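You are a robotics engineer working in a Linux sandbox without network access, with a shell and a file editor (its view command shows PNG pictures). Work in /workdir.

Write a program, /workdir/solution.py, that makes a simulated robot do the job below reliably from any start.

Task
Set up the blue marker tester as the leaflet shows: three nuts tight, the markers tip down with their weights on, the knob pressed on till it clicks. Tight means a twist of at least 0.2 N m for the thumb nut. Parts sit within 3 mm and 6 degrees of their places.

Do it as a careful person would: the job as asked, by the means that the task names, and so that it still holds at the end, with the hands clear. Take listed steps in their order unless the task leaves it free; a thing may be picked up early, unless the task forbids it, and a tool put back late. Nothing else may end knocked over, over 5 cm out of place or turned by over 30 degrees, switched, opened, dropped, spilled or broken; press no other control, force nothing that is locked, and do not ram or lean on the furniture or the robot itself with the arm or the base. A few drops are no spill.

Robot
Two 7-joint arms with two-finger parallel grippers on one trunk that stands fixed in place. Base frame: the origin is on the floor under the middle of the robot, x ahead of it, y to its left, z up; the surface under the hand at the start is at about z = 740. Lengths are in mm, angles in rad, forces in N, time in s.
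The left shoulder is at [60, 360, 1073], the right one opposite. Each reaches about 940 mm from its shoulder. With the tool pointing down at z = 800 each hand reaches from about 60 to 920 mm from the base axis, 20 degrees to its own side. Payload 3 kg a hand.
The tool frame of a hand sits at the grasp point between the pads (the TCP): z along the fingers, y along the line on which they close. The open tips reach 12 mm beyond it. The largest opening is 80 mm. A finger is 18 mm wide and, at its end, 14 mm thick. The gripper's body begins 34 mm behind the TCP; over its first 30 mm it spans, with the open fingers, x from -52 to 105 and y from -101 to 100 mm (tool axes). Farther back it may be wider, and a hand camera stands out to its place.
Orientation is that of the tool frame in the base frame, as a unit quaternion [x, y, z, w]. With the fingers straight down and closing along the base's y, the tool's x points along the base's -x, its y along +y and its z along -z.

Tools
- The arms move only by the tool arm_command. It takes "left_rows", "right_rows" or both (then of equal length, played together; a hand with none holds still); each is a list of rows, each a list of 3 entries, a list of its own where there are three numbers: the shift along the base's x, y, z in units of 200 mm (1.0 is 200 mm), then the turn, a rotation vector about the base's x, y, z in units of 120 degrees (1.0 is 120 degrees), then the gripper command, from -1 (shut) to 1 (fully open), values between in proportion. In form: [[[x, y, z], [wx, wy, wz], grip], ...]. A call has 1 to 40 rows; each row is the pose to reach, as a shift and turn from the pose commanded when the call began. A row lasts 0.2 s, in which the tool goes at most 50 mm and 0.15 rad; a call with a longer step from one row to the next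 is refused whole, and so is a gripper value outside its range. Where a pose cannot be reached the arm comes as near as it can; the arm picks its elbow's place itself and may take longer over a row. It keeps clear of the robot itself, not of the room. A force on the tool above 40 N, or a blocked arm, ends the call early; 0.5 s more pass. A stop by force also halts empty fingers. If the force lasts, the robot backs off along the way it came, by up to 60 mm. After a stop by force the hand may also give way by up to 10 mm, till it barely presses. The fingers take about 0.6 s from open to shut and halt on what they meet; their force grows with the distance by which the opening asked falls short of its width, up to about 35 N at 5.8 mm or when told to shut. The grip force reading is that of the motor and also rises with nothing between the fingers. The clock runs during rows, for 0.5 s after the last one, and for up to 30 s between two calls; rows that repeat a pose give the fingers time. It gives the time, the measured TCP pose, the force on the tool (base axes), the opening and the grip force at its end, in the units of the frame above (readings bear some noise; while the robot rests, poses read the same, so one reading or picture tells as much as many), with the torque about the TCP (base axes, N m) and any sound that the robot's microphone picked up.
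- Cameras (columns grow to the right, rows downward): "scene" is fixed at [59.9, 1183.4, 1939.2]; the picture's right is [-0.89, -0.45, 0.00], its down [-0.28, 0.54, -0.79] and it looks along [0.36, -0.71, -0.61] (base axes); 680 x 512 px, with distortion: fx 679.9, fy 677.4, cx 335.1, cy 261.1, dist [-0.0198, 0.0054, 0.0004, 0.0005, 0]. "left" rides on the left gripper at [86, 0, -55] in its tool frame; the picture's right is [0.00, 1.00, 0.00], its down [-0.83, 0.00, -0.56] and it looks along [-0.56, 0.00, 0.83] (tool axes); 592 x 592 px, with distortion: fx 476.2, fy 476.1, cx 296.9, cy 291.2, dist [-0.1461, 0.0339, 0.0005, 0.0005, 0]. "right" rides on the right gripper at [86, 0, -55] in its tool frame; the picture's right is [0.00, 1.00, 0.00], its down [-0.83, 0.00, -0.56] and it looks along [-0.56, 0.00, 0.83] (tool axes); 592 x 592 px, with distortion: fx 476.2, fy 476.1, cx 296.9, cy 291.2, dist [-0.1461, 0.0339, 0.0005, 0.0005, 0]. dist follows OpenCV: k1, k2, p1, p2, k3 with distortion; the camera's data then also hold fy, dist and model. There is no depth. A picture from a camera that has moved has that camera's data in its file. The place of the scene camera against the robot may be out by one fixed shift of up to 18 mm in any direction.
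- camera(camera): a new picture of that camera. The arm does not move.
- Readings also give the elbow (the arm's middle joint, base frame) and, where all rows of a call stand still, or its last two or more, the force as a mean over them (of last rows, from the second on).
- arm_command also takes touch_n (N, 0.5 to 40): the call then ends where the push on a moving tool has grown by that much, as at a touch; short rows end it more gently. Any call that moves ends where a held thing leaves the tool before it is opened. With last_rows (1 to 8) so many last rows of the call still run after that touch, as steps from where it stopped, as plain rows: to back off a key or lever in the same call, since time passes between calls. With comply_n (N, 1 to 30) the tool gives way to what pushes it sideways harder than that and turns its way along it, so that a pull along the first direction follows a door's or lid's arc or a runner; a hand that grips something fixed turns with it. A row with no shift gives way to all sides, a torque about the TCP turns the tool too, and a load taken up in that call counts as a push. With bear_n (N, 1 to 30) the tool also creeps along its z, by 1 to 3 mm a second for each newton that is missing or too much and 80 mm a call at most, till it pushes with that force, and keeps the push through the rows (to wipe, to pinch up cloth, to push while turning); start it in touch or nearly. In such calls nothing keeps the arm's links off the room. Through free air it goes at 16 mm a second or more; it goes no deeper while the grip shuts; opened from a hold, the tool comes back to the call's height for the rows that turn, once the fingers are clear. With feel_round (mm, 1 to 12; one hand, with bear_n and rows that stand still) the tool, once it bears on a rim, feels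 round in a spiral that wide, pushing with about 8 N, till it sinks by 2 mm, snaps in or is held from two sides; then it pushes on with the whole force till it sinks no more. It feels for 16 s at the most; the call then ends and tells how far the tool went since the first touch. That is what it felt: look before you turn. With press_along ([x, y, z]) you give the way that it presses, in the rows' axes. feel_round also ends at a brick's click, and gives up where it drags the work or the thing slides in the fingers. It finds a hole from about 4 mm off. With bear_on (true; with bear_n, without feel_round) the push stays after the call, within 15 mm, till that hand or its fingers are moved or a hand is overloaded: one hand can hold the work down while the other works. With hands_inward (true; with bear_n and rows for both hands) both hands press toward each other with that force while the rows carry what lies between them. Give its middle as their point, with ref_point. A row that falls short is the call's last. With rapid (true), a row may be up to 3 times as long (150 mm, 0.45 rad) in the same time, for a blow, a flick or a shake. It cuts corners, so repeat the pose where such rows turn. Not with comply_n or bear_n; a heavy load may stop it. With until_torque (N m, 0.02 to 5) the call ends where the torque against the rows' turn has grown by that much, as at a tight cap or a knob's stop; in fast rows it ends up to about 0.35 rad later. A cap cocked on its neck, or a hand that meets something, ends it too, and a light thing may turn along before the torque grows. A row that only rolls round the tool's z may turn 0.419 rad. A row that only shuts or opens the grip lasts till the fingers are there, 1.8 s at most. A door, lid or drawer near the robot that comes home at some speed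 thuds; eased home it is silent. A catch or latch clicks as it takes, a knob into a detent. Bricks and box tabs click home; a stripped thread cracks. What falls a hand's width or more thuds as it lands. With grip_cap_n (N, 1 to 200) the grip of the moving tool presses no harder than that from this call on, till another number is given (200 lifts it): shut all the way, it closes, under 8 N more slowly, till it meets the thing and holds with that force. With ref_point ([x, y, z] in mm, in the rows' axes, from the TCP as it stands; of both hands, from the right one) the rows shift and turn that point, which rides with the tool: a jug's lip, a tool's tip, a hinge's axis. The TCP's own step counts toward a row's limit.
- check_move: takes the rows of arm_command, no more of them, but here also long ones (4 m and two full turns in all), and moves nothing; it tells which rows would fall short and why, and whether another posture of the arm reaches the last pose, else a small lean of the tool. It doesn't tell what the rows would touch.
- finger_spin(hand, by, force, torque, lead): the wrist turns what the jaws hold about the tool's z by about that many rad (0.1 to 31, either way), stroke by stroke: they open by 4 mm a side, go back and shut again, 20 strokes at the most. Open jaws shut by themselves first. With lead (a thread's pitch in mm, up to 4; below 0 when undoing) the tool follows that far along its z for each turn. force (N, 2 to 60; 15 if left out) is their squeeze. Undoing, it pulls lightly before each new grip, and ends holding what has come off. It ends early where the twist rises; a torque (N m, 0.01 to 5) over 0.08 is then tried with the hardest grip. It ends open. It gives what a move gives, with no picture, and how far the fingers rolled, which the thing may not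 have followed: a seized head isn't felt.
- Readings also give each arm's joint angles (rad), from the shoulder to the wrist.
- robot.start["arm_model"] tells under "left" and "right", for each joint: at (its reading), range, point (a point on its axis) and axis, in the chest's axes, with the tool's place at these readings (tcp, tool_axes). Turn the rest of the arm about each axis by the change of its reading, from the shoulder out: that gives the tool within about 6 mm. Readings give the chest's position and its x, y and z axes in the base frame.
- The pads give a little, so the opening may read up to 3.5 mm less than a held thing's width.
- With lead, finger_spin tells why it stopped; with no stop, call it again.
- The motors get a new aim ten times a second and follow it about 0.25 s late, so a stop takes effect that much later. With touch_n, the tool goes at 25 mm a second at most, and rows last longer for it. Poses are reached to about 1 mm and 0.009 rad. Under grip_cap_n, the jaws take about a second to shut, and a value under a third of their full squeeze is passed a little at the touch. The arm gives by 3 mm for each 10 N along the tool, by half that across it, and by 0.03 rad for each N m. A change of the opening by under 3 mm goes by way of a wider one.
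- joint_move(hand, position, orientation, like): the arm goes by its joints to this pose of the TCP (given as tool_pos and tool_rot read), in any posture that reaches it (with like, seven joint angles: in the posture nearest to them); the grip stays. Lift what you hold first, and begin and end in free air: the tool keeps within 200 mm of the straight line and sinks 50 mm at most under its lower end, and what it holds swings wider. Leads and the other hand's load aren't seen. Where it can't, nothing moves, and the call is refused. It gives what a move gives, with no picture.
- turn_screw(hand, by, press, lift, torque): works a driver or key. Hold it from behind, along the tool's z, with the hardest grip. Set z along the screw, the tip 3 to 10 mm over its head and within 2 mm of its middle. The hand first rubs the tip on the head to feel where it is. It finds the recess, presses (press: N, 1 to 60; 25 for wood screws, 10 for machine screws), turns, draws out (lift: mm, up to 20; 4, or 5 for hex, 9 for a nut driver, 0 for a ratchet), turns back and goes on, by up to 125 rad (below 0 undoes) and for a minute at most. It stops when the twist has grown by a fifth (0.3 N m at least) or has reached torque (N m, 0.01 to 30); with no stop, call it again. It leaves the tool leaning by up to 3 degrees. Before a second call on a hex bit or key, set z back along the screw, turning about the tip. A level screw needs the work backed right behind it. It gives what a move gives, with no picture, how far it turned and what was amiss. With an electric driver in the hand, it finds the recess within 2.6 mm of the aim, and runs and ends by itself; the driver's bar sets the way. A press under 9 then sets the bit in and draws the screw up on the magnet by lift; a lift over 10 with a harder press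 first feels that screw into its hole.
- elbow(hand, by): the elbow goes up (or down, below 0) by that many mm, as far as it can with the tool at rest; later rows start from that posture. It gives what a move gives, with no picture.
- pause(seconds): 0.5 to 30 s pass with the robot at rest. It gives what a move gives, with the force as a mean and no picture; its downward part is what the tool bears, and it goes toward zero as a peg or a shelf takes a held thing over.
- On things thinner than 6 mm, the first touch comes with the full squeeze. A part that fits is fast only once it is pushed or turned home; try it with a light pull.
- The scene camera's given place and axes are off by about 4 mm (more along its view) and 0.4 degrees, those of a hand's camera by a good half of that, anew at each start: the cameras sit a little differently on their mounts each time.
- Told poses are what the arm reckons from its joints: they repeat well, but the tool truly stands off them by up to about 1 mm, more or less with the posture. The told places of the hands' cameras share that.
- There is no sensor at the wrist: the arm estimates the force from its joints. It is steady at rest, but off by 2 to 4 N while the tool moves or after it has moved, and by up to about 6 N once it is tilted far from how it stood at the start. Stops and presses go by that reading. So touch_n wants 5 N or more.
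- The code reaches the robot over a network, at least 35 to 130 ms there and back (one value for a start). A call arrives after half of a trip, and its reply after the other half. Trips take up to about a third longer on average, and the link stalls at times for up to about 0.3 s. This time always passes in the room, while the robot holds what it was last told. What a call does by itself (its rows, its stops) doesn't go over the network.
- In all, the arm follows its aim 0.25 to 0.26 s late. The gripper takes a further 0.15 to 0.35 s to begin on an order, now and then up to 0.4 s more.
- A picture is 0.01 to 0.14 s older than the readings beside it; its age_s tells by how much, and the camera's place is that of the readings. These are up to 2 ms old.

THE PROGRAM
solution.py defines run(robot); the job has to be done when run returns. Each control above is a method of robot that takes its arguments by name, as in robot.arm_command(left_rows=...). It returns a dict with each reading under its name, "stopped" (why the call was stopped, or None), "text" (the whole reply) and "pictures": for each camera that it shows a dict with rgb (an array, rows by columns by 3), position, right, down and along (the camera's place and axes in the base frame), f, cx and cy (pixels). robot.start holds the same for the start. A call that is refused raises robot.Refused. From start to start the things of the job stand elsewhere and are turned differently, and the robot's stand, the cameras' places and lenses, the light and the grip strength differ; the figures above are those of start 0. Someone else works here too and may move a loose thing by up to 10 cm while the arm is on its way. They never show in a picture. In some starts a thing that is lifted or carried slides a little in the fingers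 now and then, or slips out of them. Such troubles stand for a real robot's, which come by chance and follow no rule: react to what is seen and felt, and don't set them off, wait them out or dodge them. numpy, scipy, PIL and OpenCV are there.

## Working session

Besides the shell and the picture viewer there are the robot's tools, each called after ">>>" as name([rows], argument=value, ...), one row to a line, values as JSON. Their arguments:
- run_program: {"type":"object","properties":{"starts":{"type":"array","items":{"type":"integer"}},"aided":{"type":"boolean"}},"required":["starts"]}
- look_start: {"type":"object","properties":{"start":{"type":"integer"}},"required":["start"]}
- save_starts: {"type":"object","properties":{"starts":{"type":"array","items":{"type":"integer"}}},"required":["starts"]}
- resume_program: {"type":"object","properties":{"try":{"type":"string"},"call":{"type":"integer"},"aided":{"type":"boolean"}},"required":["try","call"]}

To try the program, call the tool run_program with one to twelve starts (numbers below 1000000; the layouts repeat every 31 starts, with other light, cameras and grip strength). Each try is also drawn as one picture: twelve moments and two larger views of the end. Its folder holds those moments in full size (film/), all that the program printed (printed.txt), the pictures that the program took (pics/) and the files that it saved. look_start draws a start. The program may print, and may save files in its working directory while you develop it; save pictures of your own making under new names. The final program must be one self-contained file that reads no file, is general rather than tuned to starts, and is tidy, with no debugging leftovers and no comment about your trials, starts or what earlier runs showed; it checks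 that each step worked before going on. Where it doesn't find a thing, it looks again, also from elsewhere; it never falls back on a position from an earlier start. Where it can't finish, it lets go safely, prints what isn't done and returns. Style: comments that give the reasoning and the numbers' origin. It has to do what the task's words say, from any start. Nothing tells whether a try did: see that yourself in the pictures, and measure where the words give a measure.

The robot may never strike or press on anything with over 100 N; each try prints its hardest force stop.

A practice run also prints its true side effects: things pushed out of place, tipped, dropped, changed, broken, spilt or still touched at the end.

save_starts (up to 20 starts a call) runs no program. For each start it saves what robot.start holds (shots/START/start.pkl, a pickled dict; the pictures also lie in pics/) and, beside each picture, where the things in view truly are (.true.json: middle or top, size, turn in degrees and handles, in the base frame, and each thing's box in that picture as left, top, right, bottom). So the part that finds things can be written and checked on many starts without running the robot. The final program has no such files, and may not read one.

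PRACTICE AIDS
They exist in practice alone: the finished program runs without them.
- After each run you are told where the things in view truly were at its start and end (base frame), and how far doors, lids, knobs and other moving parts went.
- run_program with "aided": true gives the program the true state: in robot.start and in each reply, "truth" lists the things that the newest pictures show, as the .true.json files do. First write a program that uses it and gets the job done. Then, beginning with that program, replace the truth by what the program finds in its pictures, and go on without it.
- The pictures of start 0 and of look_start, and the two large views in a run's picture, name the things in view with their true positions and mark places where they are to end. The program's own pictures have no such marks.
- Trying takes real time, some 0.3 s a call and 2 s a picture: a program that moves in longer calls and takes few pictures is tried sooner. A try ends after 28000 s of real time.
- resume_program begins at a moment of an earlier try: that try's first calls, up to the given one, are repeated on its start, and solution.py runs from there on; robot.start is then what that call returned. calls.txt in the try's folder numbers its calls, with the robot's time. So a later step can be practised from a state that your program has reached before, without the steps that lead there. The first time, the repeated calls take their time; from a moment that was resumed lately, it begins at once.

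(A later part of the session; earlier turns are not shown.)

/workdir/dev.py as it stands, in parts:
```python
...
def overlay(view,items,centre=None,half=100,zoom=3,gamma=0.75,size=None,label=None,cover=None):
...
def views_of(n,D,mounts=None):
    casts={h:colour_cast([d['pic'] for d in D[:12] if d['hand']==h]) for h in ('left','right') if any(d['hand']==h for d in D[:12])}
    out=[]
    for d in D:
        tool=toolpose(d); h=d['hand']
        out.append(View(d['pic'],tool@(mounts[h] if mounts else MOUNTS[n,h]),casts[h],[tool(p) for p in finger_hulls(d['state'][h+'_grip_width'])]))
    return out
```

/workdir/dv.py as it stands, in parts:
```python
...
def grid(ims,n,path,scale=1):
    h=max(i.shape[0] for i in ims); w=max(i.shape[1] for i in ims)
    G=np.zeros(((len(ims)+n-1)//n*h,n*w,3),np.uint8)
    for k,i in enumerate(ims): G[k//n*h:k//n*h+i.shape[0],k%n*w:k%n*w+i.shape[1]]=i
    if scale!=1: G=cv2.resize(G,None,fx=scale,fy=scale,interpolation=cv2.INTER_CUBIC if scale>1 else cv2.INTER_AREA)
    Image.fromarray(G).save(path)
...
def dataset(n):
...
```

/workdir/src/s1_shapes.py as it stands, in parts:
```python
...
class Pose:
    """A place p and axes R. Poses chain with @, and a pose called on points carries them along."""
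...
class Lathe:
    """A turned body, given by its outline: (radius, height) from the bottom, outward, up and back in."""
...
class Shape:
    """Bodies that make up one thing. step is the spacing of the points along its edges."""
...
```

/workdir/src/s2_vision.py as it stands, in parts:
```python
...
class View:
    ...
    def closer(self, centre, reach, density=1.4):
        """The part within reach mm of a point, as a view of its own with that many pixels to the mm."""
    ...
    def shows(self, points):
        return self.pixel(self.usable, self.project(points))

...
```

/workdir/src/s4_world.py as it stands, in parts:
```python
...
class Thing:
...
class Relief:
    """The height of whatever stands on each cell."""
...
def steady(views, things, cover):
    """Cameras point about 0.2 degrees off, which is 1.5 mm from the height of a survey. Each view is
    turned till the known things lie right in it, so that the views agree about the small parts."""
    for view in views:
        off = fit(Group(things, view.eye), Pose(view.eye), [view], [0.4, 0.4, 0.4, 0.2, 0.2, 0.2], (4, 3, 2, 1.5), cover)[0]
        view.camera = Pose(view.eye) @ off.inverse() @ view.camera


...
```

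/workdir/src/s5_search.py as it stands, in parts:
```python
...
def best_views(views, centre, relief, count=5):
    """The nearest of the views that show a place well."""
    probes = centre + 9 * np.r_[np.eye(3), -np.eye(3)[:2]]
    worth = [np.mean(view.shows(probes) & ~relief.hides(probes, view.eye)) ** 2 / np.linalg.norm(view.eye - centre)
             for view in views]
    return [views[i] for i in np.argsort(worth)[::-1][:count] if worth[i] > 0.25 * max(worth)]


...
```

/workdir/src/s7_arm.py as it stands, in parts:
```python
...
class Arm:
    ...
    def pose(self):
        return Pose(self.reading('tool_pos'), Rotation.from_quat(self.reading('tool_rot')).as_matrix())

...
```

```bash
cd /workdir; cat dev.py; cat /tmp/e.py; cat /tmp/h.py; cat solution.py; cat lib1.py; ls start0/pics v | head -80
```

```text
import glob,pickle,time,sys
from dv import *
for _f in sorted(glob.glob('/workdir/src/s*.py')): exec(compile(open(_f).read(),_f,'exec'))
np.set_printoptions(precision=2,suppress=True,linewidth=200)
def told(p): 
    U,_,V=np.linalg.svd(np.array([p['right'],p['down'],p['along']]).T); return Pose(p['position'],U@V)
def toolpose(d): return Pose(d['state'][d['hand']+'_tool_pos'],Rot.from_quat(d['state'][d['hand']+'_tool_rot']).as_matrix())
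def overlay(view,items,centre=None,half=100,zoom=3,gamma=0.75,size=None,label=None,cover=None):
    im=view.rgb
    if centre is None: c=np.array([296,296]); half=296
    else: c=np.clip(view.project(centre),-200,800).round().astype(int)
    if size: zoom=size/(2*half)
    M=np.array([[zoom,0,(half-c[0]+.5)*zoom-.5],[0,zoom,(half-c[1]+.5)*zoom-.5]],float); n=int(round(2*half*zoom))
    o=cv2.warpAffine(im,M,(n,n),flags=cv2.INTER_CUBIC); o=(255*(o/max(np.percentile(o,99.5),60)).clip(0,1)**gamma).astype(np.uint8).copy()
    for k,(shape,pose) in enumerate(items):
        _,uv,_=view.outline(shape,pose,cover)
        for q in uv@M[:,:2].T+M[:,2]: cv2.circle(o,(int(q[0]*16),int(q[1]*16)),14,[(255,0,255),(255,255,0),(0,255,255)][k%3],-1,cv2.LINE_AA,4)
    if label: cv2.putText(o,label,(3,14),0,0.45,(255,255,255))
    return o
def tpose(t):
    return Pose(t['centre'],about_z(t['yaw']))
MOUNTS={k:Pose(*v) for k,v in pickle.load(open('/workdir/mounts0.pkl','rb')).items()}
def views_of(n,D,mounts=None):
    casts={h:colour_cast([d['pic'] for d in D[:12] if d['hand']==h]) for h in ('left','right') if any(d['hand']==h for d in D[:12])}
    out=[]
    for d in D:
        tool=toolpose(d); h=d['hand']
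        out.append(View(d['pic'],tool@(mounts[h] if mounts else MOUNTS[n,h]),casts[h],[tool(p) for p in finger_hulls(d['state'][h+'_grip_width'])]))
    return out
import sys; sys.path.insert(0,'/workdir')
from dev import *
NAMES={'thrust ring':'ring','thumb nut':'nut','guide bush':'bush','load weight':'weight','speed knob':'knob'}
def one(n):
    D,th,T=dataset(n); VV=views_of(n,D); V=VV[:12]; t0=time.time()
    sc=Scene(); sc.take_stock(V); dt=time.time()-t0
    got=sc.loose(*SMALL_KINDS)
    s=''; th=[x for x in th if x['name'] in NAMES]
    for x in th:
        m=[t for t in got if t.kind.name==NAMES[x['name']] and np.linalg.norm(t.pose.p-x['centre'])<4]
        if not m: s+=f" MISS {x['name']} {x['centre']} T{x['tilt']:.0f}"
        else:
            t=m[0].pose.tilt
            if m[0].kind is RING: t=min(t,180-t)
            if abs(t-x['tilt'])>7: s+=f" TILT {m[0].kind.name} {x['tilt']:.0f}->{t:.0f}"
    f=lambda t:f'{t.kind.name} {t.pose.p.round()} T{t.pose.tilt:.0f} w{t.worth:.0f}'
    c=''
    for t in got:
        for v in VV[12:]:
            if np.linalg.norm(v.project(t.pose.p)-296)<25:
                site=sc.site([v],t)
                if not site.views: continue
                w,p=site.identify(t.kind,9,t.pose); e=np.linalg.norm(p.p-t.pose.p); a=degrees_between(p.axis,t.pose.axis)
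                if w<45 or e>2.5 or a>8: c+=f' [{f(t)}: w{w:.0f} d{e:.1f} a{a:.0f}]'
    print(n,len(sc.things),f'{dt:.0f}s',[(t.colour[:3] or 'p',round(t.worth)) for t in sorted(sc.loose(PILLAR,MARKER),key=lambda t:(t.kind.name,t.pose.p[1]))],'worst',f(min(got,key=lambda t:t.worth)),s,c,flush=True)
    return [(t.kind.name,t.pose.p,t.pose.R,t.colour) for t in sc.things],sc.ground
if __name__=='__main__':
    from multiprocessing import Pool
    cv2.setNumThreads(1)
    ns=list(map(int,sys.argv[1:])) or range(31)
    r=Pool(2).map(one,ns,1)
    if len(ns)==31: pickle.dump(r,open('/workdir/worlds.pkl','wb'))
import sys; sys.path.insert(0,'/workdir')
from dev import *
W=pickle.load(open('/workdir/worlds.pkl','rb'))
STEPS=[(KNOB,SHAFT,9),(RING,SPINDLE,5),(DISC,SPINDLE,20),(NUT,SPINDLE,45),(PILLAR,STUDS[0],35),(PILLAR,STUDS[1],35),(BAR,(42,0),75),(NUT,STUDS[0],95),(NUT,STUDS[1],95)]+[(BUSH,g,79) for g in GUIDES]+[(MARKER,g,82) for g in GUIDES]+[(WEIGHT,g,148) for g in GUIDES]
def world(n):
    things=[Thing(globals()[k.upper()],Pose(p,R)) for k,p,R in W[n][0]]
    if n==18:
        t=[t for t in things if t.kind is WEIGHT and t.pose.tilt>80][0]; t.pose=Pose([539,-134,754])
    return things,W[n][1]
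def one(n):
    things,g=world(n); T=things[0].pose; s=f'{n}:'; t0=time.time()
    mk=[t for t in things if t.kind is MARKER]; mk=[mk[1],mk[0],mk[2]]
    for kind,at,z in STEPS:
        goal=T@Pose([*at,z]); best=[]
        cands=[mk.pop(0)] if kind is MARKER else [t for t in things if t.kind is kind and not t.fitted]
        for t in cands:
            rel=Relief(g,[o for o in things if o is not t]); room=Room(rel)
            p=plan_move(room,t,seated_at(kind,goal))
            if p and p.price<14: best.append((p.price,'',p,t)); continue
            q=plan_move(room,t,standing_at(kind,free_spot(rel,kind,t.pose.p))) if kind is not MARKER else None
            if p and (not q or p.price<q.price+8): best.append((p.price,'',p,t))
            else: best.append((q.price+8,'R',q,t) if q else (999,'X',None,t))
        pr,how,p,t=min(best,key=lambda b:b[0])
        if how=='X': s+=f' [X {kind.name} {t.pose.p.round()} T{t.pose.tilt:.0f}]'
        elif how or pr>9: s+=f' {how}{kind.name}:{p.side[0]}{p.grasp.pitch}/{p.price:.0f}'
        t.pose=goal.shifted(-8*UP*(kind is NUT)); t.fitted=True
    print(s,f'{time.time()-t0:.0f}s',flush=True)
if __name__=='__main__':
    for k in (KNOB,RING,DISC,NUT,PILLAR,BAR,BUSH,MARKER,WEIGHT):
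        t=time.time(); G=grasps(k); print(k.name,len(G),[(g.pitch,g.tool.p[2].round(1),round(g.price,1)) for g in G[:3]],f'{time.time()-t:.1f}')
    print(len(HAND.skin(11)),len(fingers(26,40).skin(4.6)),len(BALL))
    from multiprocessing import Pool
    cv2.setNumThreads(1)
    Pool(2).map(one,list(map(int,sys.argv[1:])) or range(31),1)
import numpy as np, time, pickle
from scipy.spatial.transform import Rotation as Rot
DOWN = np.array([[-1.,0,0],[0,1,0],[0,0,-1]])
def Rz(a): return Rot.from_euler('z',a,degrees=True).as_matrix()
def Ry(a): return Rot.from_euler('y',a,degrees=True).as_matrix()
def Rx(a): return Rot.from_euler('x',a,degrees=True).as_matrix()
CAM_P=np.array([86.,0,-55])
def ori(yaw=0,pitch=0): return Rz(yaw)@Ry(-pitch)@DOWN
def lookat(target,dist,pitch,yaw=0):
    R=ori(yaw,pitch); al=R@np.array([-0.5613,0,0.8277])
    return np.array(target,float)-al*dist-R@CAM_P,R
def campose(c,pitch,yaw=0):
    R=ori(yaw,pitch); return np.array(c,float)-R@CAM_P,R
SHOTS=[]
class Arm:
    def __init__(s,robot,h):
        s.r=robot; s.h=h; s.last=robot.start; s.p,s.R=s.pose(); s.w=s.last[h+'_grip_width']; s.n=0
        if s.w<78 and s.last[h+'_finger_force']>3: s.w=0
    def pose(s):
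        return np.array(s.last[s.h+'_tool_pos'],float), Rot.from_quat(s.last[s.h+'_tool_rot']).as_matrix()
    def say(s,tag):
        r=s.last;h=s.h
        extra=[l for l in r['text'].split('\n') if not l.startswith(('left_','right_','chest','time','right joints','left joints','truth','stopped in','stops so'))]
        print(f"{tag}: t{r['time']} p{r[h+'_tool_pos']} F{r[h+'_contact_force']} T{r[h+'_torque']} w{r[h+'_grip_width']} g{r[h+'_finger_force']} stop={(r['stopped'] or '')[:100]} {extra or ''}")
    def move(s,p=None,R=None,w=None,step=45,rstep=0.14,hold=0,tag=None,**k):
        if p is None: p=s.p
        if R is None: R=s.R
        if w is not None: s.w=w
        d=np.array(p,float)-s.p; rv=Rot.from_matrix(R@s.R.T).as_rotvec()
        n=int(max(1,np.ceil(np.linalg.norm(d)/step),np.ceil(np.linalg.norm(rv)/rstep)))
        rows=[[list(map(float,d*i/n/200)),list(map(float,rv*i/n/np.radians(120))),s.w/40-1] for i in range(1,n+1)]
        rows+=[rows[-1]]*hold
        s.last=s.r.arm_command(**{s.h+'_rows':rows},**k)
        s.p,s.R=np.array(p,float),R
        if s.last['stopped'] or 'bear_n' in k or 'out of reach' in s.last['text']:
            s.p,s.R=s.pose(); tag=tag or 'STOP'
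        if tag: s.say(tag)
        return s.last
    def up(s,dz,**k): return s.move(s.p+[0,0,dz],**k)
    def z(s,z,**k): return s.move([s.p[0],s.p[1],z],**k)
    def snap(s,tag):
        r=s.r.camera(camera=s.h)
        SHOTS.append(dict(tag=tag,hand=s.h,pic=r['pictures'][s.h],truth=r.get('truth'),state={k:v for k,v in s.last.items() if k not in('pictures','truth')}))
        pickle.dump(SHOTS,open('shots.pkl','wb'))
        return r
    def truth(s,name):
        print('   truth',[(t['name'],t['centre'],t['tilt'],t['yaw']) for t in SHOTS[-1]['truth'] if name in t['name']])
    def pick(s,p,R,w0,tag,hi=920):
        s.z(max(hi,s.p[2])); s.move([p[0],p[1],hi],R,w=w0); s.z(p[2]+60); s.snap(tag+'_pre'); s.z(p[2],step=20,hold=1)
        s.move(w=0,tag=tag+' grip'); s.z(hi,step=30); s.snap(tag+'_held')
def run(robot):
    a=Arm(robot,'right'); T=np.array([700,-190.])
    yaw=lambda: np.degrees(np.arctan2(-a.pose()[1][1,0],-a.pose()[1][0,0]))
    a.move([742,-278,900],ori(60,0),w=36); a.z(872,step=10)
    for th in (0.3,0.4,0.5,0.6,0.7,0.9):
        a.move(w=36); a.move([742,-278,872],ori(60,0),rstep=0.41); a.move(w=0)
        a.move(R=ori(0,0),rstep=0.1,until_torque=th); print(th,f'{yaw():.1f}',a.last['right_torque'],a.last['text'][:0])
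    a.snap('x'); a.truth('nut')
    a.move(w=36); a.move([742,-278,872],ori(60,0),rstep=0.41)
    r=robot.finger_spin(hand='right',by=1.5,force=30,torque=0.3,lead=1.25); a.last=r; a.p,a.R=a.pose(); a.w=36; a.say('spin'); print(r['stopped'])
    a.z(930); a.snap('x'); a.truth('nut')
    def pick(p,R,w0,tag,hi):
        a.z(max(hi,a.p[2])); a.move([p[0],p[1],hi],R,w=w0); a.z(p[2]+25); a.z(p[2],touch_n=10)
        a.move(w=0,tag=tag+' grip'); a.z(hi,step=30); a.snap(tag+'_held')
    def put(xy,z0,z1,tag,w,name,hi,R=None):
        a.move([xy[0],xy[1],a.p[2]],R); a.z(z0,hold=1); a.snap(tag+'_hover'); a.z(z1,touch_n=8,tag=tag+' in'); a.move(w=w,hold=1)
        if hi: a.z(hi,step=30); a.snap(tag+'_done'); a.truth(name)
    pick([509,-237,766],ori(0,0),44,'bush',930)
    put(T+[42,0],900,860,'bush',40,'bush',930,ori(90,0))
    pick([770,-28,876],ori(20,12),32,'marker',1010)
    put(T+[42,0],1005,900,'marker',32,'marker',1010,ori(20,12))
    pick([491,12,762],ori(20,0),44,'weight',990)
    put(T+[42,0],962,925,'weight',40,'weight',1010)
import numpy as np, time, pickle
from scipy.spatial.transform import Rotation as Rot
DOWN = np.array([[-1.,0,0],[0,1,0],[0,0,-1]])
def Rz(a): return Rot.from_euler('z',a,degrees=True).as_matrix()
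def Ry(a): return Rot.from_euler('y',a,degrees=True).as_matrix()
def Rx(a): return Rot.from_euler('x',a,degrees=True).as_matrix()
CAM_P=np.array([86.,0,-55])
def ori(yaw=0,pitch=0): return Rz(yaw)@Ry(-pitch)@DOWN
def lookat(target,dist,pitch,yaw=0):
    R=ori(yaw,pitch); al=R@np.array([-0.5613,0,0.8277])
    return np.array(target,float)-al*dist-R@CAM_P,R
def campose(c,pitch,yaw=0):
    R=ori(yaw,pitch); return np.array(c,float)-R@CAM_P,R
SHOTS=[]
class Arm:
    def __init__(s,robot,h):
        s.r=robot; s.h=h; s.last=robot.start; s.p,s.R=s.pose(); s.w=s.last[h+'_grip_width']; s.n=0
        if s.w<78 and s.last[h+'_finger_force']>3: s.w=0
    def pose(s):
        return np.array(s.last[s.h+'_tool_pos'],float), Rot.from_quat(s.last[s.h+'_tool_rot']).as_matrix()
    def say(s,tag):
        r=s.last;h=s.h
        extra=[l for l in r['text'].split('\n') if not l.startswith(('left_','right_','chest','time','right joints','left joints','truth','stopped in','stops so'))]
        print(f"{tag}: t{r['time']} p{r[h+'_tool_pos']} F{r[h+'_contact_force']} T{r[h+'_torque']} w{r[h+'_grip_width']} g{r[h+'_finger_force']} stop={(r['stopped'] or '')[:100]} {extra or ''}")
    def move(s,p=None,R=None,w=None,step=45,rstep=0.14,hold=0,tag=None,**k):
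        if p is None: p=s.p
        if R is None: R=s.R
        if w is not None: s.w=w
        d=np.array(p,float)-s.p; rv=Rot.from_matrix(R@s.R.T).as_rotvec()
        n=int(max(1,np.ceil(np.linalg.norm(d)/step),np.ceil(np.linalg.norm(rv)/rstep)))
        rows=[[list(map(float,d*i/n/200)),list(map(float,rv*i/n/np.radians(120))),s.w/40-1] for i in range(1,n+1)]
        rows+=[rows[-1]]*hold
        s.last=s.r.arm_command(**{s.h+'_rows':rows},**k)
        s.p,s.R=np.array(p,float),R
        if s.last['stopped'] or 'bear_n' in k or 'out of reach' in s.last['text']:
            s.p,s.R=s.pose(); tag=tag or 'STOP'
        if tag: s.say(tag)
        return s.last
    def up(s,dz,**k): return s.move(s.p+[0,0,dz],**k)
    def z(s,z,**k): return s.move([s.p[0],s.p[1],z],**k)
    def snap(s,tag):
        r=s.r.camera(camera=s.h)
        SHOTS.append(dict(tag=tag,hand=s.h,pic=r['pictures'][s.h],truth=r.get('truth'),state={k:v for k,v in s.last.items() if k not in('pictures','truth')}))
        pickle.dump(SHOTS,open('shots.pkl','wb'))
        return r
    def truth(s,name):
        print('   truth',[(t['name'],t['centre'],t['tilt'],t['yaw']) for t in SHOTS[-1]['truth'] if name in t['name']])
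    def pick(s,p,R,w0,tag,hi=920):
        s.z(max(hi,s.p[2])); s.move([p[0],p[1],hi],R,w=w0); s.z(p[2]+60); s.snap(tag+'_pre'); s.z(p[2],step=20,hold=1)
        s.move(w=0,tag=tag+' grip'); s.z(hi,step=30); s.snap(tag+'_held')
start0/pics:
000_left.json
000_left.png
000_right.json
000_right.png
000_scene.json
000_scene.png

v:
a.png
b.png
l003.png
l006.png
l008.png
l010.png
l012.png
l014.png
l017.png
m.png
m2.png
m3.png
s0_left.png
s0_right.png
s0_scene.png
```

View /workdir/start0/pics/000_scene.png

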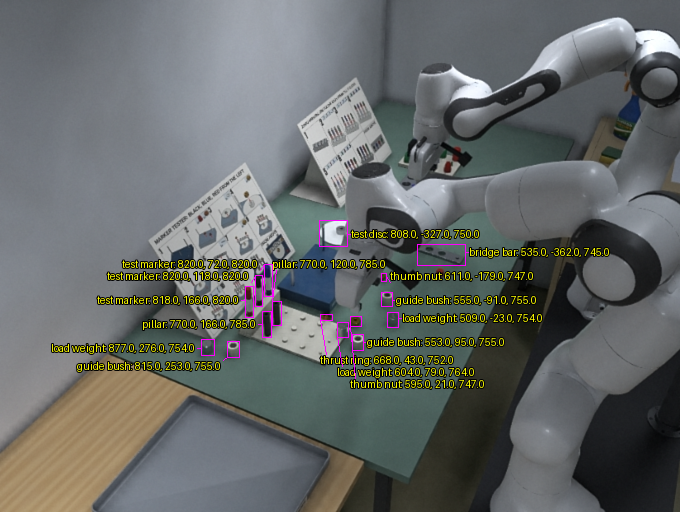

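```bash
cd /workdir; cat dv.py; cat /tmp/e.log | cut -c1-300; ls runs/020_start14 runs/020_start14/film; cat runs/020_start14/calls.txt | tail -8
```

```text
import numpy as np, cv2, pickle, glob, json
from PIL import Image
def proj(p,X):
    X=np.asarray(X,float); d=X-np.array(p['position'])
    z=d@np.array(p['along']); x=d@np.array(p['right'])/z; y=d@np.array(p['down'])/z
    k1,k2,p1,p2,k3=p['dist']; r2=x*x+y*y; f=1+k1*r2+k2*r2*r2+k3*r2**3
    xd=x*f+2*p1*x*y+p2*(r2+2*x*x); yd=y*f+p1*(r2+2*y*y)+2*p2*x*y
    return np.stack([p['f']*xd+p['cx'],p['fy']*yd+p['cy']],-1)
def ortho(p,z,x0,x1,y0,y1,s=1.0):
    xs=np.arange(x1,x0,-s); ys=np.arange(y1,y0,-s)
    X=np.stack(np.broadcast_arrays(xs[:,None],ys[None,:],z),-1)
    uv=proj(p,X).astype(np.float32)
    d=X-np.array(p['position']); c=(d@np.array(p['along']))/np.linalg.norm(d,axis=-1)
    uv[c<0.7]=-10
    return cv2.remap(p['rgb'],uv[...,0],uv[...,1],cv2.INTER_LINEAR),uv
def grid(ims,n,path,scale=1):
    h=max(i.shape[0] for i in ims); w=max(i.shape[1] for i in ims)
    G=np.zeros(((len(ims)+n-1)//n*h,n*w,3),np.uint8)
    for k,i in enumerate(ims): G[k//n*h:k//n*h+i.shape[0],k%n*w:k%n*w+i.shape[1]]=i
    if scale!=1: G=cv2.resize(G,None,fx=scale,fy=scale,interpolation=cv2.INTER_CUBIC if scale>1 else cv2.INTER_AREA)
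    Image.fromarray(G).save(path)
def loadpic(path):
    p=json.load(open(path.replace('.png','.json'))); p['rgb']=np.array(Image.open(path).convert('RGB'))
    for k in ('position','right','down','along','dist'): p[k]=np.array(p[k],float)
    return p
from scipy.spatial.transform import Rotation as Rot
def rect(p,o,u,v,ur,vr,s=0.25,gr=10,gain=1.0):
    us=np.arange(ur[0],ur[1],s); vs=np.arange(vr[0],vr[1],s)
    X=np.array(o,float)+us[None,:,None]*np.array(u,float)+vs[:,None,None]*np.array(v,float)
    uv=proj(p,X).astype(np.float32)
    im=cv2.remap(p['rgb'],uv[...,0],uv[...,1],cv2.INTER_CUBIC)
    im=np.clip(im*gain,0,255).astype(np.uint8)
    if gr:
        for a in np.arange(np.ceil(ur[0]/gr)*gr,ur[1],gr):
            c=int(round((a-ur[0])/s)); im[::4,min(c,im.shape[1]-1)]=(255,255,0); cv2.putText(im,f'{a:.0f}',(c+1,10),0,0.35,(255,255,255))
        for a in np.arange(np.ceil(vr[0]/gr)*gr,vr[1],gr):
            c=int(round((a-vr[0])/s)); im[min(c,im.shape[0]-1),::4]=(255,255,0); cv2.putText(im,f'{a:.0f}',(0,c-1),0,0.35,(255,255,255))
    return im
def ray(p,uv):
    K=np.array([[p['f'],0,p['cx']],[0,p['fy'],p['cy']],[0,0,1]])
    n=cv2.undistortPointsIter(np.array([[uv]],float),K,np.array(p['dist'],float),None,None,(3,30,1e-9))[0,0]
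    d=n[0]*np.array(p['right'])+n[1]*np.array(p['down'])+np.array(p['along']); return d/np.linalg.norm(d)
def tri(obs):
    A=np.zeros((3,3));b=np.zeros(3)
    for p,uv in obs:
        d=ray(p,uv);M=np.eye(3)-np.outer(d,d);A+=M;b+=M@np.array(p['position'])
    return np.linalg.solve(A,b)
def dataset(n):
    D=pickle.load(open(glob.glob(f'/workdir/runs/01[234]_start{n}/data.pkl')[0],'rb'))
    th={}
    for d in D:
        for t in d['truth'] or []: th[(t['name'],)+tuple(t['centre'])]=t
    th=list(th.values())
    pil=min((t['centre'] for t in th if t['name']=='pillar'),key=lambda c:c[1])
    T=np.array([round((pil[0]-20)/50)*50,round((pil[1]-210-10)/50)*50+10,780.])
    return D,th,T
1 20 31s [('blu', 49), ('bla', 48), ('red', 48), ('p', 78), ('p', 85)] worst weight [ 513. -167.  764.] T0 w73  
2 20 29s [('blu', 49), ('bla', 47), ('red', 43), ('p', 82), ('p', 87)] worst weight [512. -12. 754.] T0 w96  
0 19 74s [('blu', 42), ('bla', 35), ('p', 69), ('p', 75)] worst weight [876. 275. 754.] T0 w53  
3 20 29s [('blu', 39), ('bla', 31), ('red', 31), ('p', 65), ('p', 68)] worst weight [584. 174. 764.] T0 w74  
4 20 30s [('blu', 47), ('bla', 42), ('red', 43), ('p', 74), ('p', 81)] worst weight [486.  51. 754.] T0 w86  
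5 20 31s [('blu', 42), ('bla', 38), ('red', 38), ('p', 66), ('p', 70)] worst weight [640. -15. 764.] T0 w81   [weight [640. -15. 764.] T0 w81: w97 d2.5 a0]
6 20 32s [('blu', 53), ('bla', 46), ('red', 47), ('p', 65), ('p', 72)] worst weight [722.  38. 758.] T30 w50   [bush [555.  70. 754.] T90 w81: w127 d2.8 a0] [nut [578. 157. 753.] T90 w62: w97 d2.8 a1]
7 20 33s [('blu', 53), ('bla', 47), ('red', 41), ('p', 85), ('p', 87)] worst weight [859. 187. 754.] T0 w80   [ring [599.  84. 755.] T0 w144: w130 d3.4 a4]
runs/020_start14:
calls.txt
film
film.png
pics
printed.txt
shots.pkl
solution.py

runs/020_start14/film:
00_276s.png
01_292s.png
02_312s.png
03_330s.png
04_350s.png
05_369s.png
06_390s.png
07_411s.png
08_438s.png
09_463s.png
10_490s.png
11_502s.png
323 493.9 s camera
324 496.1 s arm_command
325 497.2 s arm_command
326 497.3 s camera
327 499.4 s arm_command
328 500.8 s arm_command
329 502.1 s arm_command
330 502.2 s camera
```

```bash
cd /workdir; export OMP_NUM_THREADS=1; cat > /tmp/m1.py <<'E'
import sys; sys.path.insert(0,'/workdir')
from dev import *
n=int(sys.argv[1])
D,th,T=dataset(n); VV=views_of(n,D); V=VV[:12]
mk=[x for x in th if 'marker' in x['name'] and 'tester' not in x['name']]
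for x in mk: print(x['name'],x['centre'],x['tilt'],x.get('size'))
ims=[]
c=np.array([x['centre'] for x in mk]).mean(0)
for v in VV:
    if v.shows(c+[0,0,20]):
        ims.append(overlay(v,[(MARKER.shape,Pose(x['centre'])) for x in mk][:1],c+[0,0,20],half=90,size=400))
grid(ims[:9],3,'/workdir/v/a.png')
E
python /tmp/m1.py 0; ps aux | grep e.py | head
```

```text
test marker [820.0, 118.0, 820.0] 1 [16.0, 16.0, 132.0]
test marker [820.0, 72.0, 820.0] 1 [16.0, 16.0, 132.0]
test marker [818.0, 166.0, 820.0] 1 [16.0, 16.0, 132.0]
agent     4150  0.0  0.0   4320  2628 ?        S    20:29   0:00 grep e.py
```

View /workdir/v/a.png

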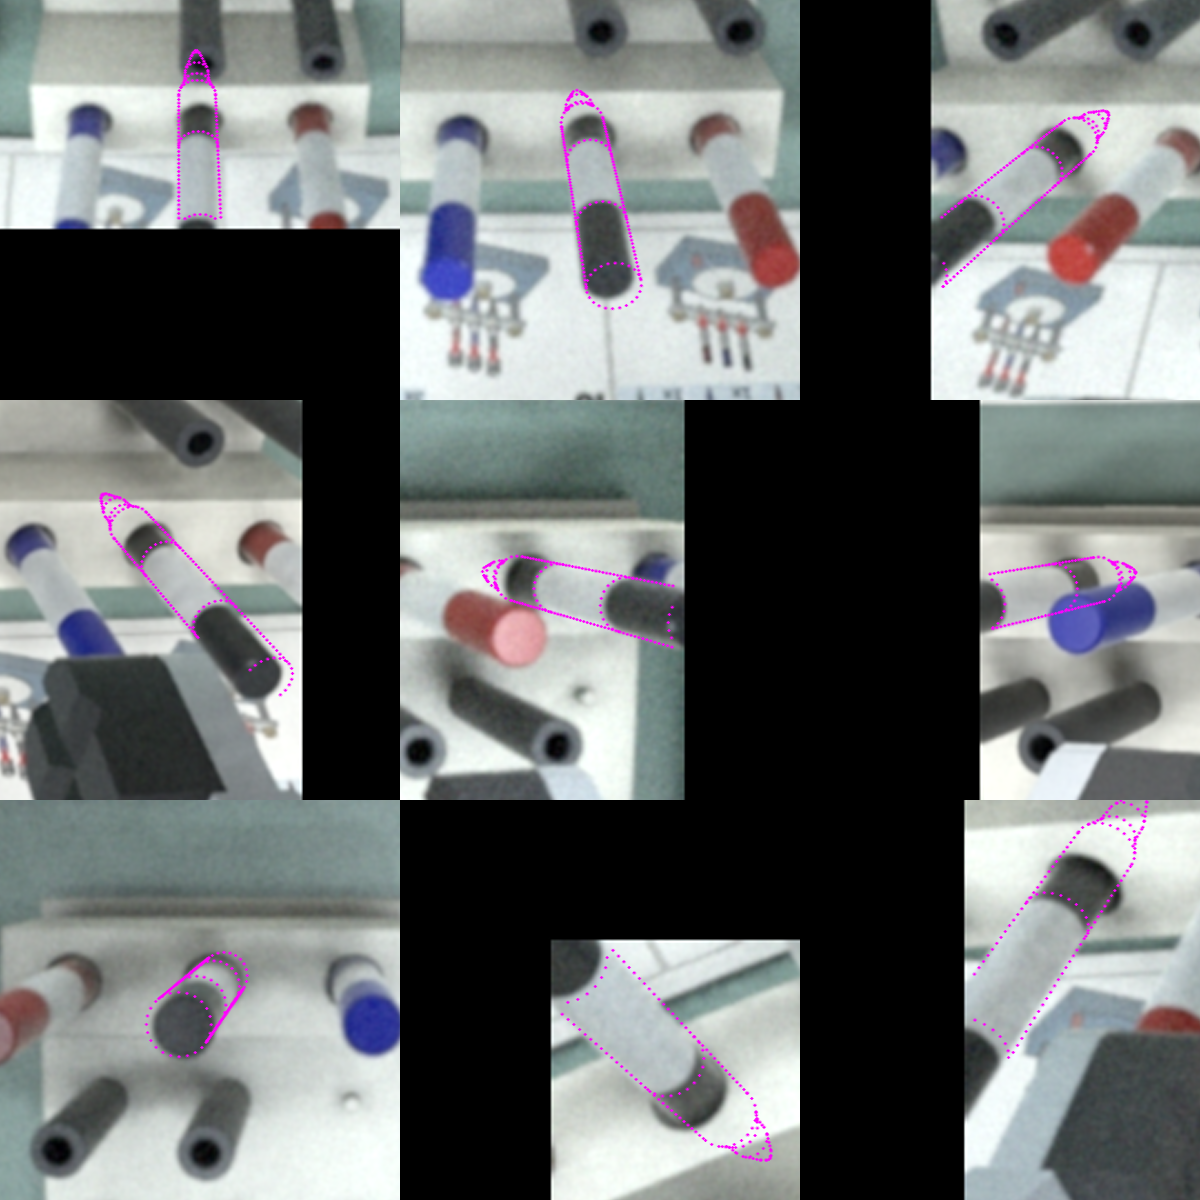

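```bash
cd /workdir; export OMP_NUM_THREADS=1; sleep 420; cat /tmp/e.log | cut -c1-330
```

```text
1 20 31s [('blu', 49), ('bla', 48), ('red', 48), ('p', 78), ('p', 85)] worst weight [ 513. -167.  764.] T0 w73  
2 20 29s [('blu', 49), ('bla', 47), ('red', 43), ('p', 82), ('p', 87)] worst weight [512. -12. 754.] T0 w96  
0 19 74s [('blu', 42), ('bla', 35), ('p', 69), ('p', 75)] worst weight [876. 275. 754.] T0 w53  
3 20 29s [('blu', 39), ('bla', 31), ('red', 31), ('p', 65), ('p', 68)] worst weight [584. 174. 764.] T0 w74  
4 20 30s [('blu', 47), ('bla', 42), ('red', 43), ('p', 74), ('p', 81)] worst weight [486.  51. 754.] T0 w86  
5 20 31s [('blu', 42), ('bla', 38), ('red', 38), ('p', 66), ('p', 70)] worst weight [640. -15. 764.] T0 w81   [weight [640. -15. 764.] T0 w81: w97 d2.5 a0]
6 20 32s [('blu', 53), ('bla', 46), ('red', 47), ('p', 65), ('p', 72)] worst weight [722.  38. 758.] T30 w50   [bush [555.  70. 754.] T90 w81: w127 d2.8 a0] [nut [578. 157. 753.] T90 w62: w97 d2.8 a1]
7 20 33s [('blu', 53), ('bla', 47), ('red', 41), ('p', 85), ('p', 87)] worst weight [859. 187. 754.] T0 w80   [ring [599.  84. 755.] T0 w144: w130 d3.4 a4]
8 20 30s [('blu', 54), ('bla', 48), ('red', 46), ('p', 81), ('p', 89)] worst weight [831. 206. 754.] T0 w80  
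9 20 31s [('blu', 52), ('bla', 43), ('red', 41), ('p', 83), ('p', 86)] worst bush [ 536. -286.  754.] T90 w80  
10 20 30s [('blu', 45), ('bla', 45), ('red', 43), ('p', 76), ('p', 86)] worst weight [844. 205. 754.] T0 w71  
11 20 31s [('blu', 46), ('bla', 44), ('red', 43), ('p', 80), ('p', 84)] worst weight [799. 194. 754.] T0 w58  
12 20 31s [('blu', 44), ('bla', 37), ('red', 32), ('p', 77), ('p', 81)] worst weight [845.  75. 754.] T0 w73  
13 20 33s [('blu', 47), ('bla', 44), ('red', 45), ('p', 82), ('p', 87)] worst weight [549.  67. 764.] T0 w83  
14 20 30s [('blu', 50), ('bla', 39), ('red', 38), ('p', 77), ('p', 83)] worst weight [877. 121. 754.] T0 w69  
15 20 33s [('blu', 54), ('bla', 48), ('red', 46), ('p', 83), ('p', 86)] worst ring [803.  70. 748.] T13 w23   [ring [803.  70. 748.] T13 w23: w79 d11.1 a152]
16 20 32s [('blu', 45), ('bla', 41), ('red', 37), ('p', 73), ('p', 82)] worst weight [ 591. -181.  753.] T90 w68  
17 20 31s [('blu', 43), ('bla', 44), ('red', 42), ('p', 78), ('p', 84)] worst weight [703. -13. 760.] T21 w76  
18 20 30s [('blu', 37), ('bla', 36), ('red', 37), ('p', 72), ('p', 79)] worst weight [856. 111. 763.] T91 w68  MISS load weight [539.0, -134.0, 754.0] T0 
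19 20 32s [('blu', 51), ('bla', 47), ('red', 48), ('p', 82), ('p', 88)] worst weight [882. 150. 754.] T0 w83   [weight [847. -22. 754.] T0 w84: w118 d3.3 a6]
20 20 30s [('blu', 44), ('bla', 42), ('red', 43), ('p', 71), ('p', 80)] worst weight [ 562. -131.  753.] T90 w71  
21 20 31s [('blu', 49), ('bla', 40), ('red', 41), ('p', 70), ('p', 82)] worst weight [ 800. -213.  753.] T90 w60   [ring [ 556. -162.  755.] T180 w120: w111 d3.7 a6]
22 20 32s [('blu', 52), ('bla', 46), ('red', 48), ('p', 76), ('p', 84)] worst weight [647.  -3. 753.] T90 w71   [bush [859.  58. 755.] T180 w124: w133 d2.9 a10]
23 20 33s [('blu', 50), ('bla', 48), ('red', 46), ('p', 77), ('p', 83)] worst weight [558. 117. 754.] T0 w86  
24 20 32s [('blu', 51), ('bla', 43), ('red', 44), ('p', 74), ('p', 82)] worst weight [510. 160. 753.] T90 w51  
25 20 36s [('blu', 45), ('bla', 41), ('red', 46), ('p', 83), ('p', 88)] worst weight [ 863. -303.  753.] T90 w30   [weight [ 863. -303.  753.] T90 w30: w74 d3.4 a90]
26 20 32s [('blu', 36), ('bla', 37), ('red', 36), ('p', 47), ('p', 63)] worst nut [ 584. -195.  753.] T57 w62   [ring [844. 218. 745.] T0 w75: w136 d2.7 a0]
27 20 31s [('blu', 46), ('bla', 39), ('red', 40), ('p', 69), ('p', 79)] worst weight [909. 186. 754.] T0 w71  
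28 20 30s [('blu', 55), ('bla', 50), ('red', 47), ('p', 82), ('p', 88)] worst weight [777. 240. 754.] T0 w89  
29 20 33s [('blu', 49), ('bla', 51), ('red', 46), ('p', 77), ('p', 90)] worst weight [ 507. -100.  754.] T0 w70  
30 20 38s [('blu', 51), ('bla', 43), ('red', 43), ('p', 46), ('p', 52)] worst weight [539. -69. 753.] T90 w42   [weight [539. -69. 753.] T90 w42: w74 d2.8 a1]
```

```bash
cd /workdir; export OMP_NUM_THREADS=1; cat > /tmp/m2.py <<'E'
import sys; sys.path.insert(0,'/workdir')
from dev import *
n=18
D,th,T=dataset(n); VV=views_of(n,D); V=VV[:12]
for x in th: print(x['name'],x['centre'],x['tilt'])
W=pickle.load(open('/workdir/worlds.pkl','rb'))
things=[Thing(globals()[k.upper()],Pose(p,R)) for k,p,R,c in W[n][0]]
ims=[]
for c in ([856,111,763],[539,-134,754]):
    c=np.array(c,float)
    t=min(things,key=lambda t:np.linalg.norm(t.pose.p-c))
    rel=Relief(W[n][1],[o for o in things if o is not t])
    for v in best_views(V,c,rel,4):
        ims.append(overlay(v,[(t.kind.shape,t.pose)],c,half=60,size=300,cover=rel))
grid(ims,4,'/workdir/v/a.png')
E
python /tmp/m2.py
```

```text
thrust ring [653.0, 10.0, 745.0] 0
test disc [583.0, -310.0, 750.0] 0
pillar [770.0, 166.0, 785.0] 0
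pillar [770.0, 120.0, 785.0] 0
bridge bar [604.0, -97.0, 745.0] 0
guide bush [443.0, 7.0, 755.0] 0
test marker [820.0, 119.0, 820.0] 1
load weight [925.0, 205.0, 754.0] 0
guide bush [593.0, -42.0, 765.0] 0
test marker [820.0, 73.0, 820.0] 1
load weight [615.0, 230.0, 754.0] 0
guide bush [544.0, 153.0, 755.0] 0
test marker [818.0, 166.0, 820.0] 1
load weight [539.0, -134.0, 754.0] 0
thumb nut [686.0, 90.0, 757.0] 0
thumb nut [589.0, 14.0, 752.0] 50
```

View /workdir/v/a.png

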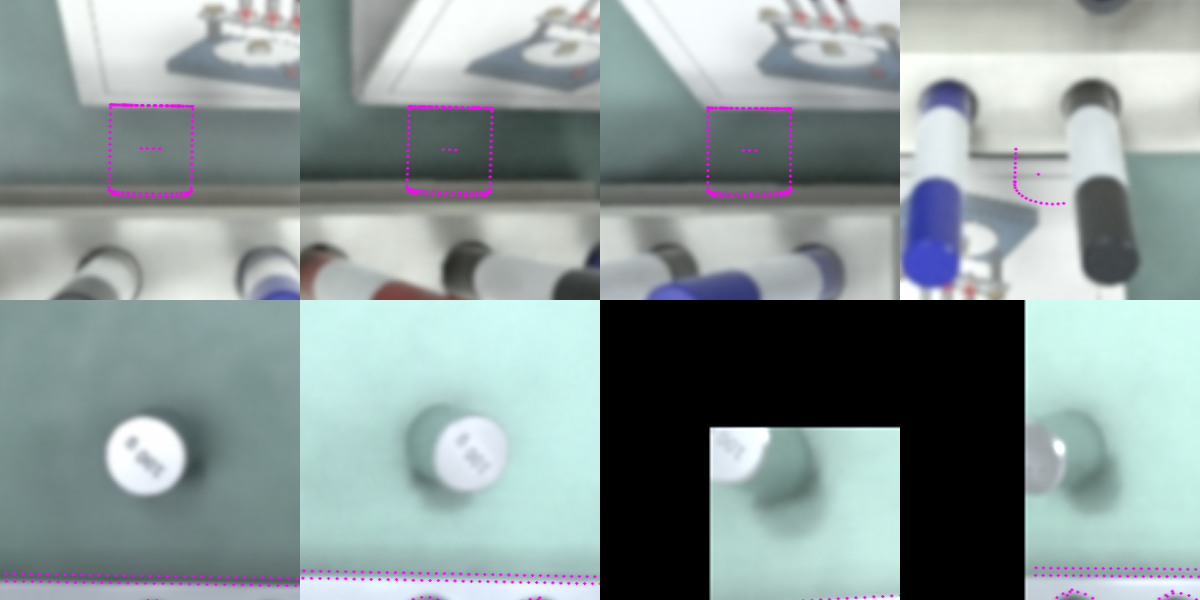

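```bash
cd /workdir; export OMP_NUM_THREADS=1; cat > /tmp/m3.py <<'E'
import sys; sys.path.insert(0,'/workdir')
from dev import *
W=pickle.load(open('/workdir/worlds.pkl','rb'))
def one(n):
    D,th,T=dataset(n); V=views_of(n,D)[:12]
    things=[Thing(globals()[k.upper()],Pose(p,R)) for k,p,R,c in W[n][0]]
    large=[t for t in things if t.kind in (TESTER,BOARD,DISC,BAR)]
    rel=Relief(W[n][1],large)
    steady(V,large,rel)
    board=[t for t in things if t.kind is BOARD][0]
    s=f'{n}: '
    for at in RACK_HOLES+[(100,23),(100,-23),(100,92),(100,-92)]:
        pose=board.pose@Pose([*at,70])
        vs=best_views(V,pose.p+45*UP,rel)
        p,sc=fit(MARKER.shape,pose,best_views(V,pose.p,rel),[2,2,0,2,2,4],WIDE,rel)
        p2,sc2=fit(CAP,pose,[v.closer(pose.p+45*UP,50) for v in vs],[2,2,0,1,1,4],WIDE,rel)
        s+=f' {sc:.2f}/{sc2:.2f}'
    print(s,flush=True)
CAP=Shape(Lathe([(0,32),(7.9,32),(7.9,65.5),(0,65.5)]))
if __name__=='__main__':
    from multiprocessing import Pool
    cv2.setNumThreads(1)
    Pool(2).map(one,[0,3,12,18,26,30,5,9],1)
E
python /tmp/m3.py
```

```text
3:  0.39/0.44 0.31/0.36 0.31/0.37 0.10/0.09 0.13/0.18 0.05/0.12 0.08/0.13
0:  0.43/0.49 0.35/0.40 0.27/0.36 0.12/0.08 0.12/0.16 0.09/0.15 0.09/0.09
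12:  0.44/0.51 0.36/0.44 0.32/0.43 0.13/0.07 0.12/0.14 0.06/0.04 0.08/0.15
18:  0.37/0.50 0.36/0.46 0.37/0.45 0.12/0.12 0.17/0.17 0.05/0.07 0.14/0.11
30:  0.51/0.51 0.52/0.51 0.53/0.52 0.14/0.15 0.10/0.20 0.06/0.06 0.06/0.06
26:  0.41/0.44 0.38/0.42 0.39/0.48 0.10/0.12 0.09/0.13 0.06/0.08 0.09/0.10
9:  0.51/0.53 0.43/0.49 0.41/0.49 0.13/0.15 0.16/0.19 0.07/0.07 0.08/0.09
5:  0.44/0.43 0.39/0.42 0.39/0.42 0.13/0.11 0.12/0.15 0.05/0.06 0.06/0.08
```

```bash
cd /workdir; cat collect.py | sed -n 28,80p; grep -rh "heard" runs/*/printed.txt | cut -c1-400 | sort | uniq | head; grep -rh "stop=[a-zA-Z]" runs/*/printed.txt | sed 's/.*stop=//' | cut -c1-220 | sed 's/[0-9.]\+/N/g' | sort | uniq -c | sort -rn | head -20; python -c "
import pickle
S=pickle.load(open('runs/020_start14/shots.pkl','rb')); print(S[0]['state'].keys()); print(S[0]['state']['text']); print(S[0]['truth'][:2]); print(S[0]['pic'].keys())"
```

```text
        for i in range(0,n+1,40):
            k={h+'_rows':[[((p-cur[h][0])/200).tolist(),(Rot.from_matrix(R@cur[h][1].T).as_rotvec()/np.radians(120)).tolist(),1] for p,R in paths[h][i:i+40]] for h in paths}
            r=robot.arm_command(**k); last[0]=r
            for h in paths: cur[h]=paths[h][i:i+40][-1]
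            if r['stopped'] or 'out of reach' in r['text']:
                print([l[:150] for l in r['text'].split('\n') if 'reach' in l or 'stopped' in l][:1])
                for h in paths: cur[h]=(np.array(r[h+'_tool_pos']),Rot.from_quat(r[h+'_tool_rot']).as_matrix())
                return
    def snap(h,tag):
        r=robot.camera(camera=h)
        out.append(dict(tag=tag,hand=h,pic=r['pictures'][h],truth=r.get('truth'),state={k:v for k,v in last[0].items() if k not in('pictures','truth')}))
    def cam(h,c,yaw,pitch):
        R=ori(yaw,pitch); c=np.array(c,float)
        while reach(h,c-R@CAM_P,R)>705: c[0]-=5
        return c-R@CAM_P,R
    pil=min((t['centre'] for t in st['truth'] if t['name']=='pillar'),key=lambda c:c[1])
    T=np.array([pil[0]-20,pil[1]-210,1140.])
    for (lx,ly),(rx,ry),yaw,pitch in [((-270,400),(-270,20),0,-18),((-270,200),(-270,-200),0,-18),((-90,170),(-70,-220),0,-15),((-70,400),(-90,20),0,-15),((110,380),(110,20),180,-34),((110,170),(110,-190),180,-34)]:
        go({'left':cam('left',T+[lx,ly,0],yaw,pitch),'right':cam('right',T+[rx,ry,0],yaw,pitch)})
        snap('left','survey'); snap('right','survey')
    th={}
    for s in out+[dict(truth=st['truth'])]:
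        for t in s['truth']: th[tuple(t['centre'])]=t
    parts=[t for t in th.values() if t['name'] in('thrust ring','thumb nut','guide bush','load weight','speed knob')]
    odd=[t for t in parts if t['tilt']>2 or t['foot_top_z'][0]>745 or t['centre'][0]>780]
    for h in ('left','right'):
        o='left' if h=='right' else 'right'
        go({o:(np.array([420,450.*SIDE[o],1100]),ori(0,0))})
        for yaw,pitch in ((180,-34),(0,-5)):
            for t in sorted(odd,key=lambda t:t['centre'][1]):
                c=np.array(t['centre'])
                if (c[1]>0)!=(h=='left'): continue
                R=ori(yaw+np.degrees(az(h,c))*0.7,pitch)
                d=240
                while (c-d*(R@AL)-R@CAM_P)[2]<935: d+=5
                p=c-d*(R@AL)-R@CAM_P
                while reach(h,p,R)>705: p[0]-=5
                go({h:(p,R)}); snap(h,'close')
    pickle.dump(out,open('data.pkl','wb'))
touch: t16.7 p[642.2, -272.1, 792.6] F[-0.1, 0.1, 4.0] T[-0.26, -0.05, 0.27] w22.4 g32.7 stop=None ['heard: snap']
     12 None [] [N, N, N, N]
     11 stopped in row N (right hand): the force on the tool changed by as much as was asked; the commanded  
      8 stopped in row N (right hand): the force on the tool passed its limit at N N (the readings are from 
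      6 None ['stops so far: N, the hardest at N N']
      4 stopped in row N (right hand): the torque grew by the amount asked; the commanded pose is now the me 
      3 stopped in row N (right hand): the force on the tool changed by as much as was asked; the commanded 
      3 None [] [N, N, -N, -N]
      2 the twist at the wrist rose to the torque asked for ['fingers rolled: N', 'strokes: N', 'stopped: the twist at the wrist rose to the torque asked for']
      2 stopped in row N (right hand): the force on the tool changed by as much as was asked; the commanded pose now lies on the row's line, as far along as the tool got ['stops so far: N, the hardest at N N', "stopped in row N
      2 None []
      2 None 
      1 stopped in row N (right hand): the torque grew by the amount asked; the commanded pose is now the m 
      1 stopped in row N (right hand): the held thing left the tool; the commanded pose is now the measured  
      1 stopped in row N (right hand): the force on the tool passed its limit at N N (the readings are from after the stop); the commanded pose is now the measured one ['stops so far: N, the hardest at N N', 'stopped in row N 
      1 stopped in row N (right hand): the force on the tool passed its limit at N N (the readings are fro 
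      1 stopped in row N (right hand): it sank and bears again, or is held from two sides; the commanded pose is now the measured one ['the right tool went since the first touch: [-N, N, -N]', 'stopped in row N (right hand
      1 None [] [-N, N, N, N]
      1 None ['heard: snap']
dict_keys(['stopped', 'text', 'time', 'left_tool_pos', 'left_tool_rot', 'left_contact_force', 'left_torque', 'left_grip_width', 'left_finger_force', 'left_joint angles', 'left_elbow', 'right_tool_pos', 'right_tool_rot', 'right_contact_force', 'right_torque', 'right_grip_width', 'right_finger_force', 'right_joint angles', 'right_elbow', "right joints allow a turn about the tool's z of", 'chest position', 'chest axes'])
time: 422.8
left_tool_pos: [400.8, 399.6, 1062.9]
left_tool_rot: [0.0, 1.0, 0.0, 0.001]
left_contact_force: [0.6, -0.7, 0.1]
left_torque: [0.02, 0.2, -0.07]
left_grip_width: 79.9
left_finger_force: 0.1
left_joint angles: [-0.009, -0.646, -0.101, 2.697, -0.07, 1.087, -0.058]
left_elbow: [-65.1, 367.0, 1375.0]
right_tool_pos: [742.2, -278.0, 872.2]
right_tool_rot: [-0.007, 1.0, 0.0, 0.001]
right_contact_force: [-2.2, 0.6, -0.9]
right_torque: [-0.01, -0.27, 0.31]
right_grip_width: 25.5
right_finger_force: 31.5
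right_joint angles: [0.117, 0.653, 0.002, 1.648, -0.002, 0.838, 0.106]
right_elbow: [316.1, -330.1, 1274.2]
right joints allow a turn about the tool's z of: [2.443, -4.189]
chest position: [-0.2, 0.1, 1073.0]
chest axes: [[1.0, 0.0, 0.0], [0.0, 1.0, 0.0], [0.0, 0.0, 1.0]]
[{'name': 'test disc', 'centre': [700.0, -190.0, 800.0], 'size': [132.0, 132.0, 20.0], 'yaw': -100.0, 'tilt': 0, 'foot_top_z': [790.0, 810.0]}, {'name': 'pillar', 'centre': [742.0, -102.0, 815.0], 'size': [18.0, 17.0, 70.0], 'yaw': -90.0, 'tilt': 0, 'foot_top_z': [780.0, 850.0]}]
dict_keys(['position', 'right', 'down', 'along', 'f', 'cx', 'cy', 'fy', 'dist', 'model', 'age_s', 'rgb'])
```

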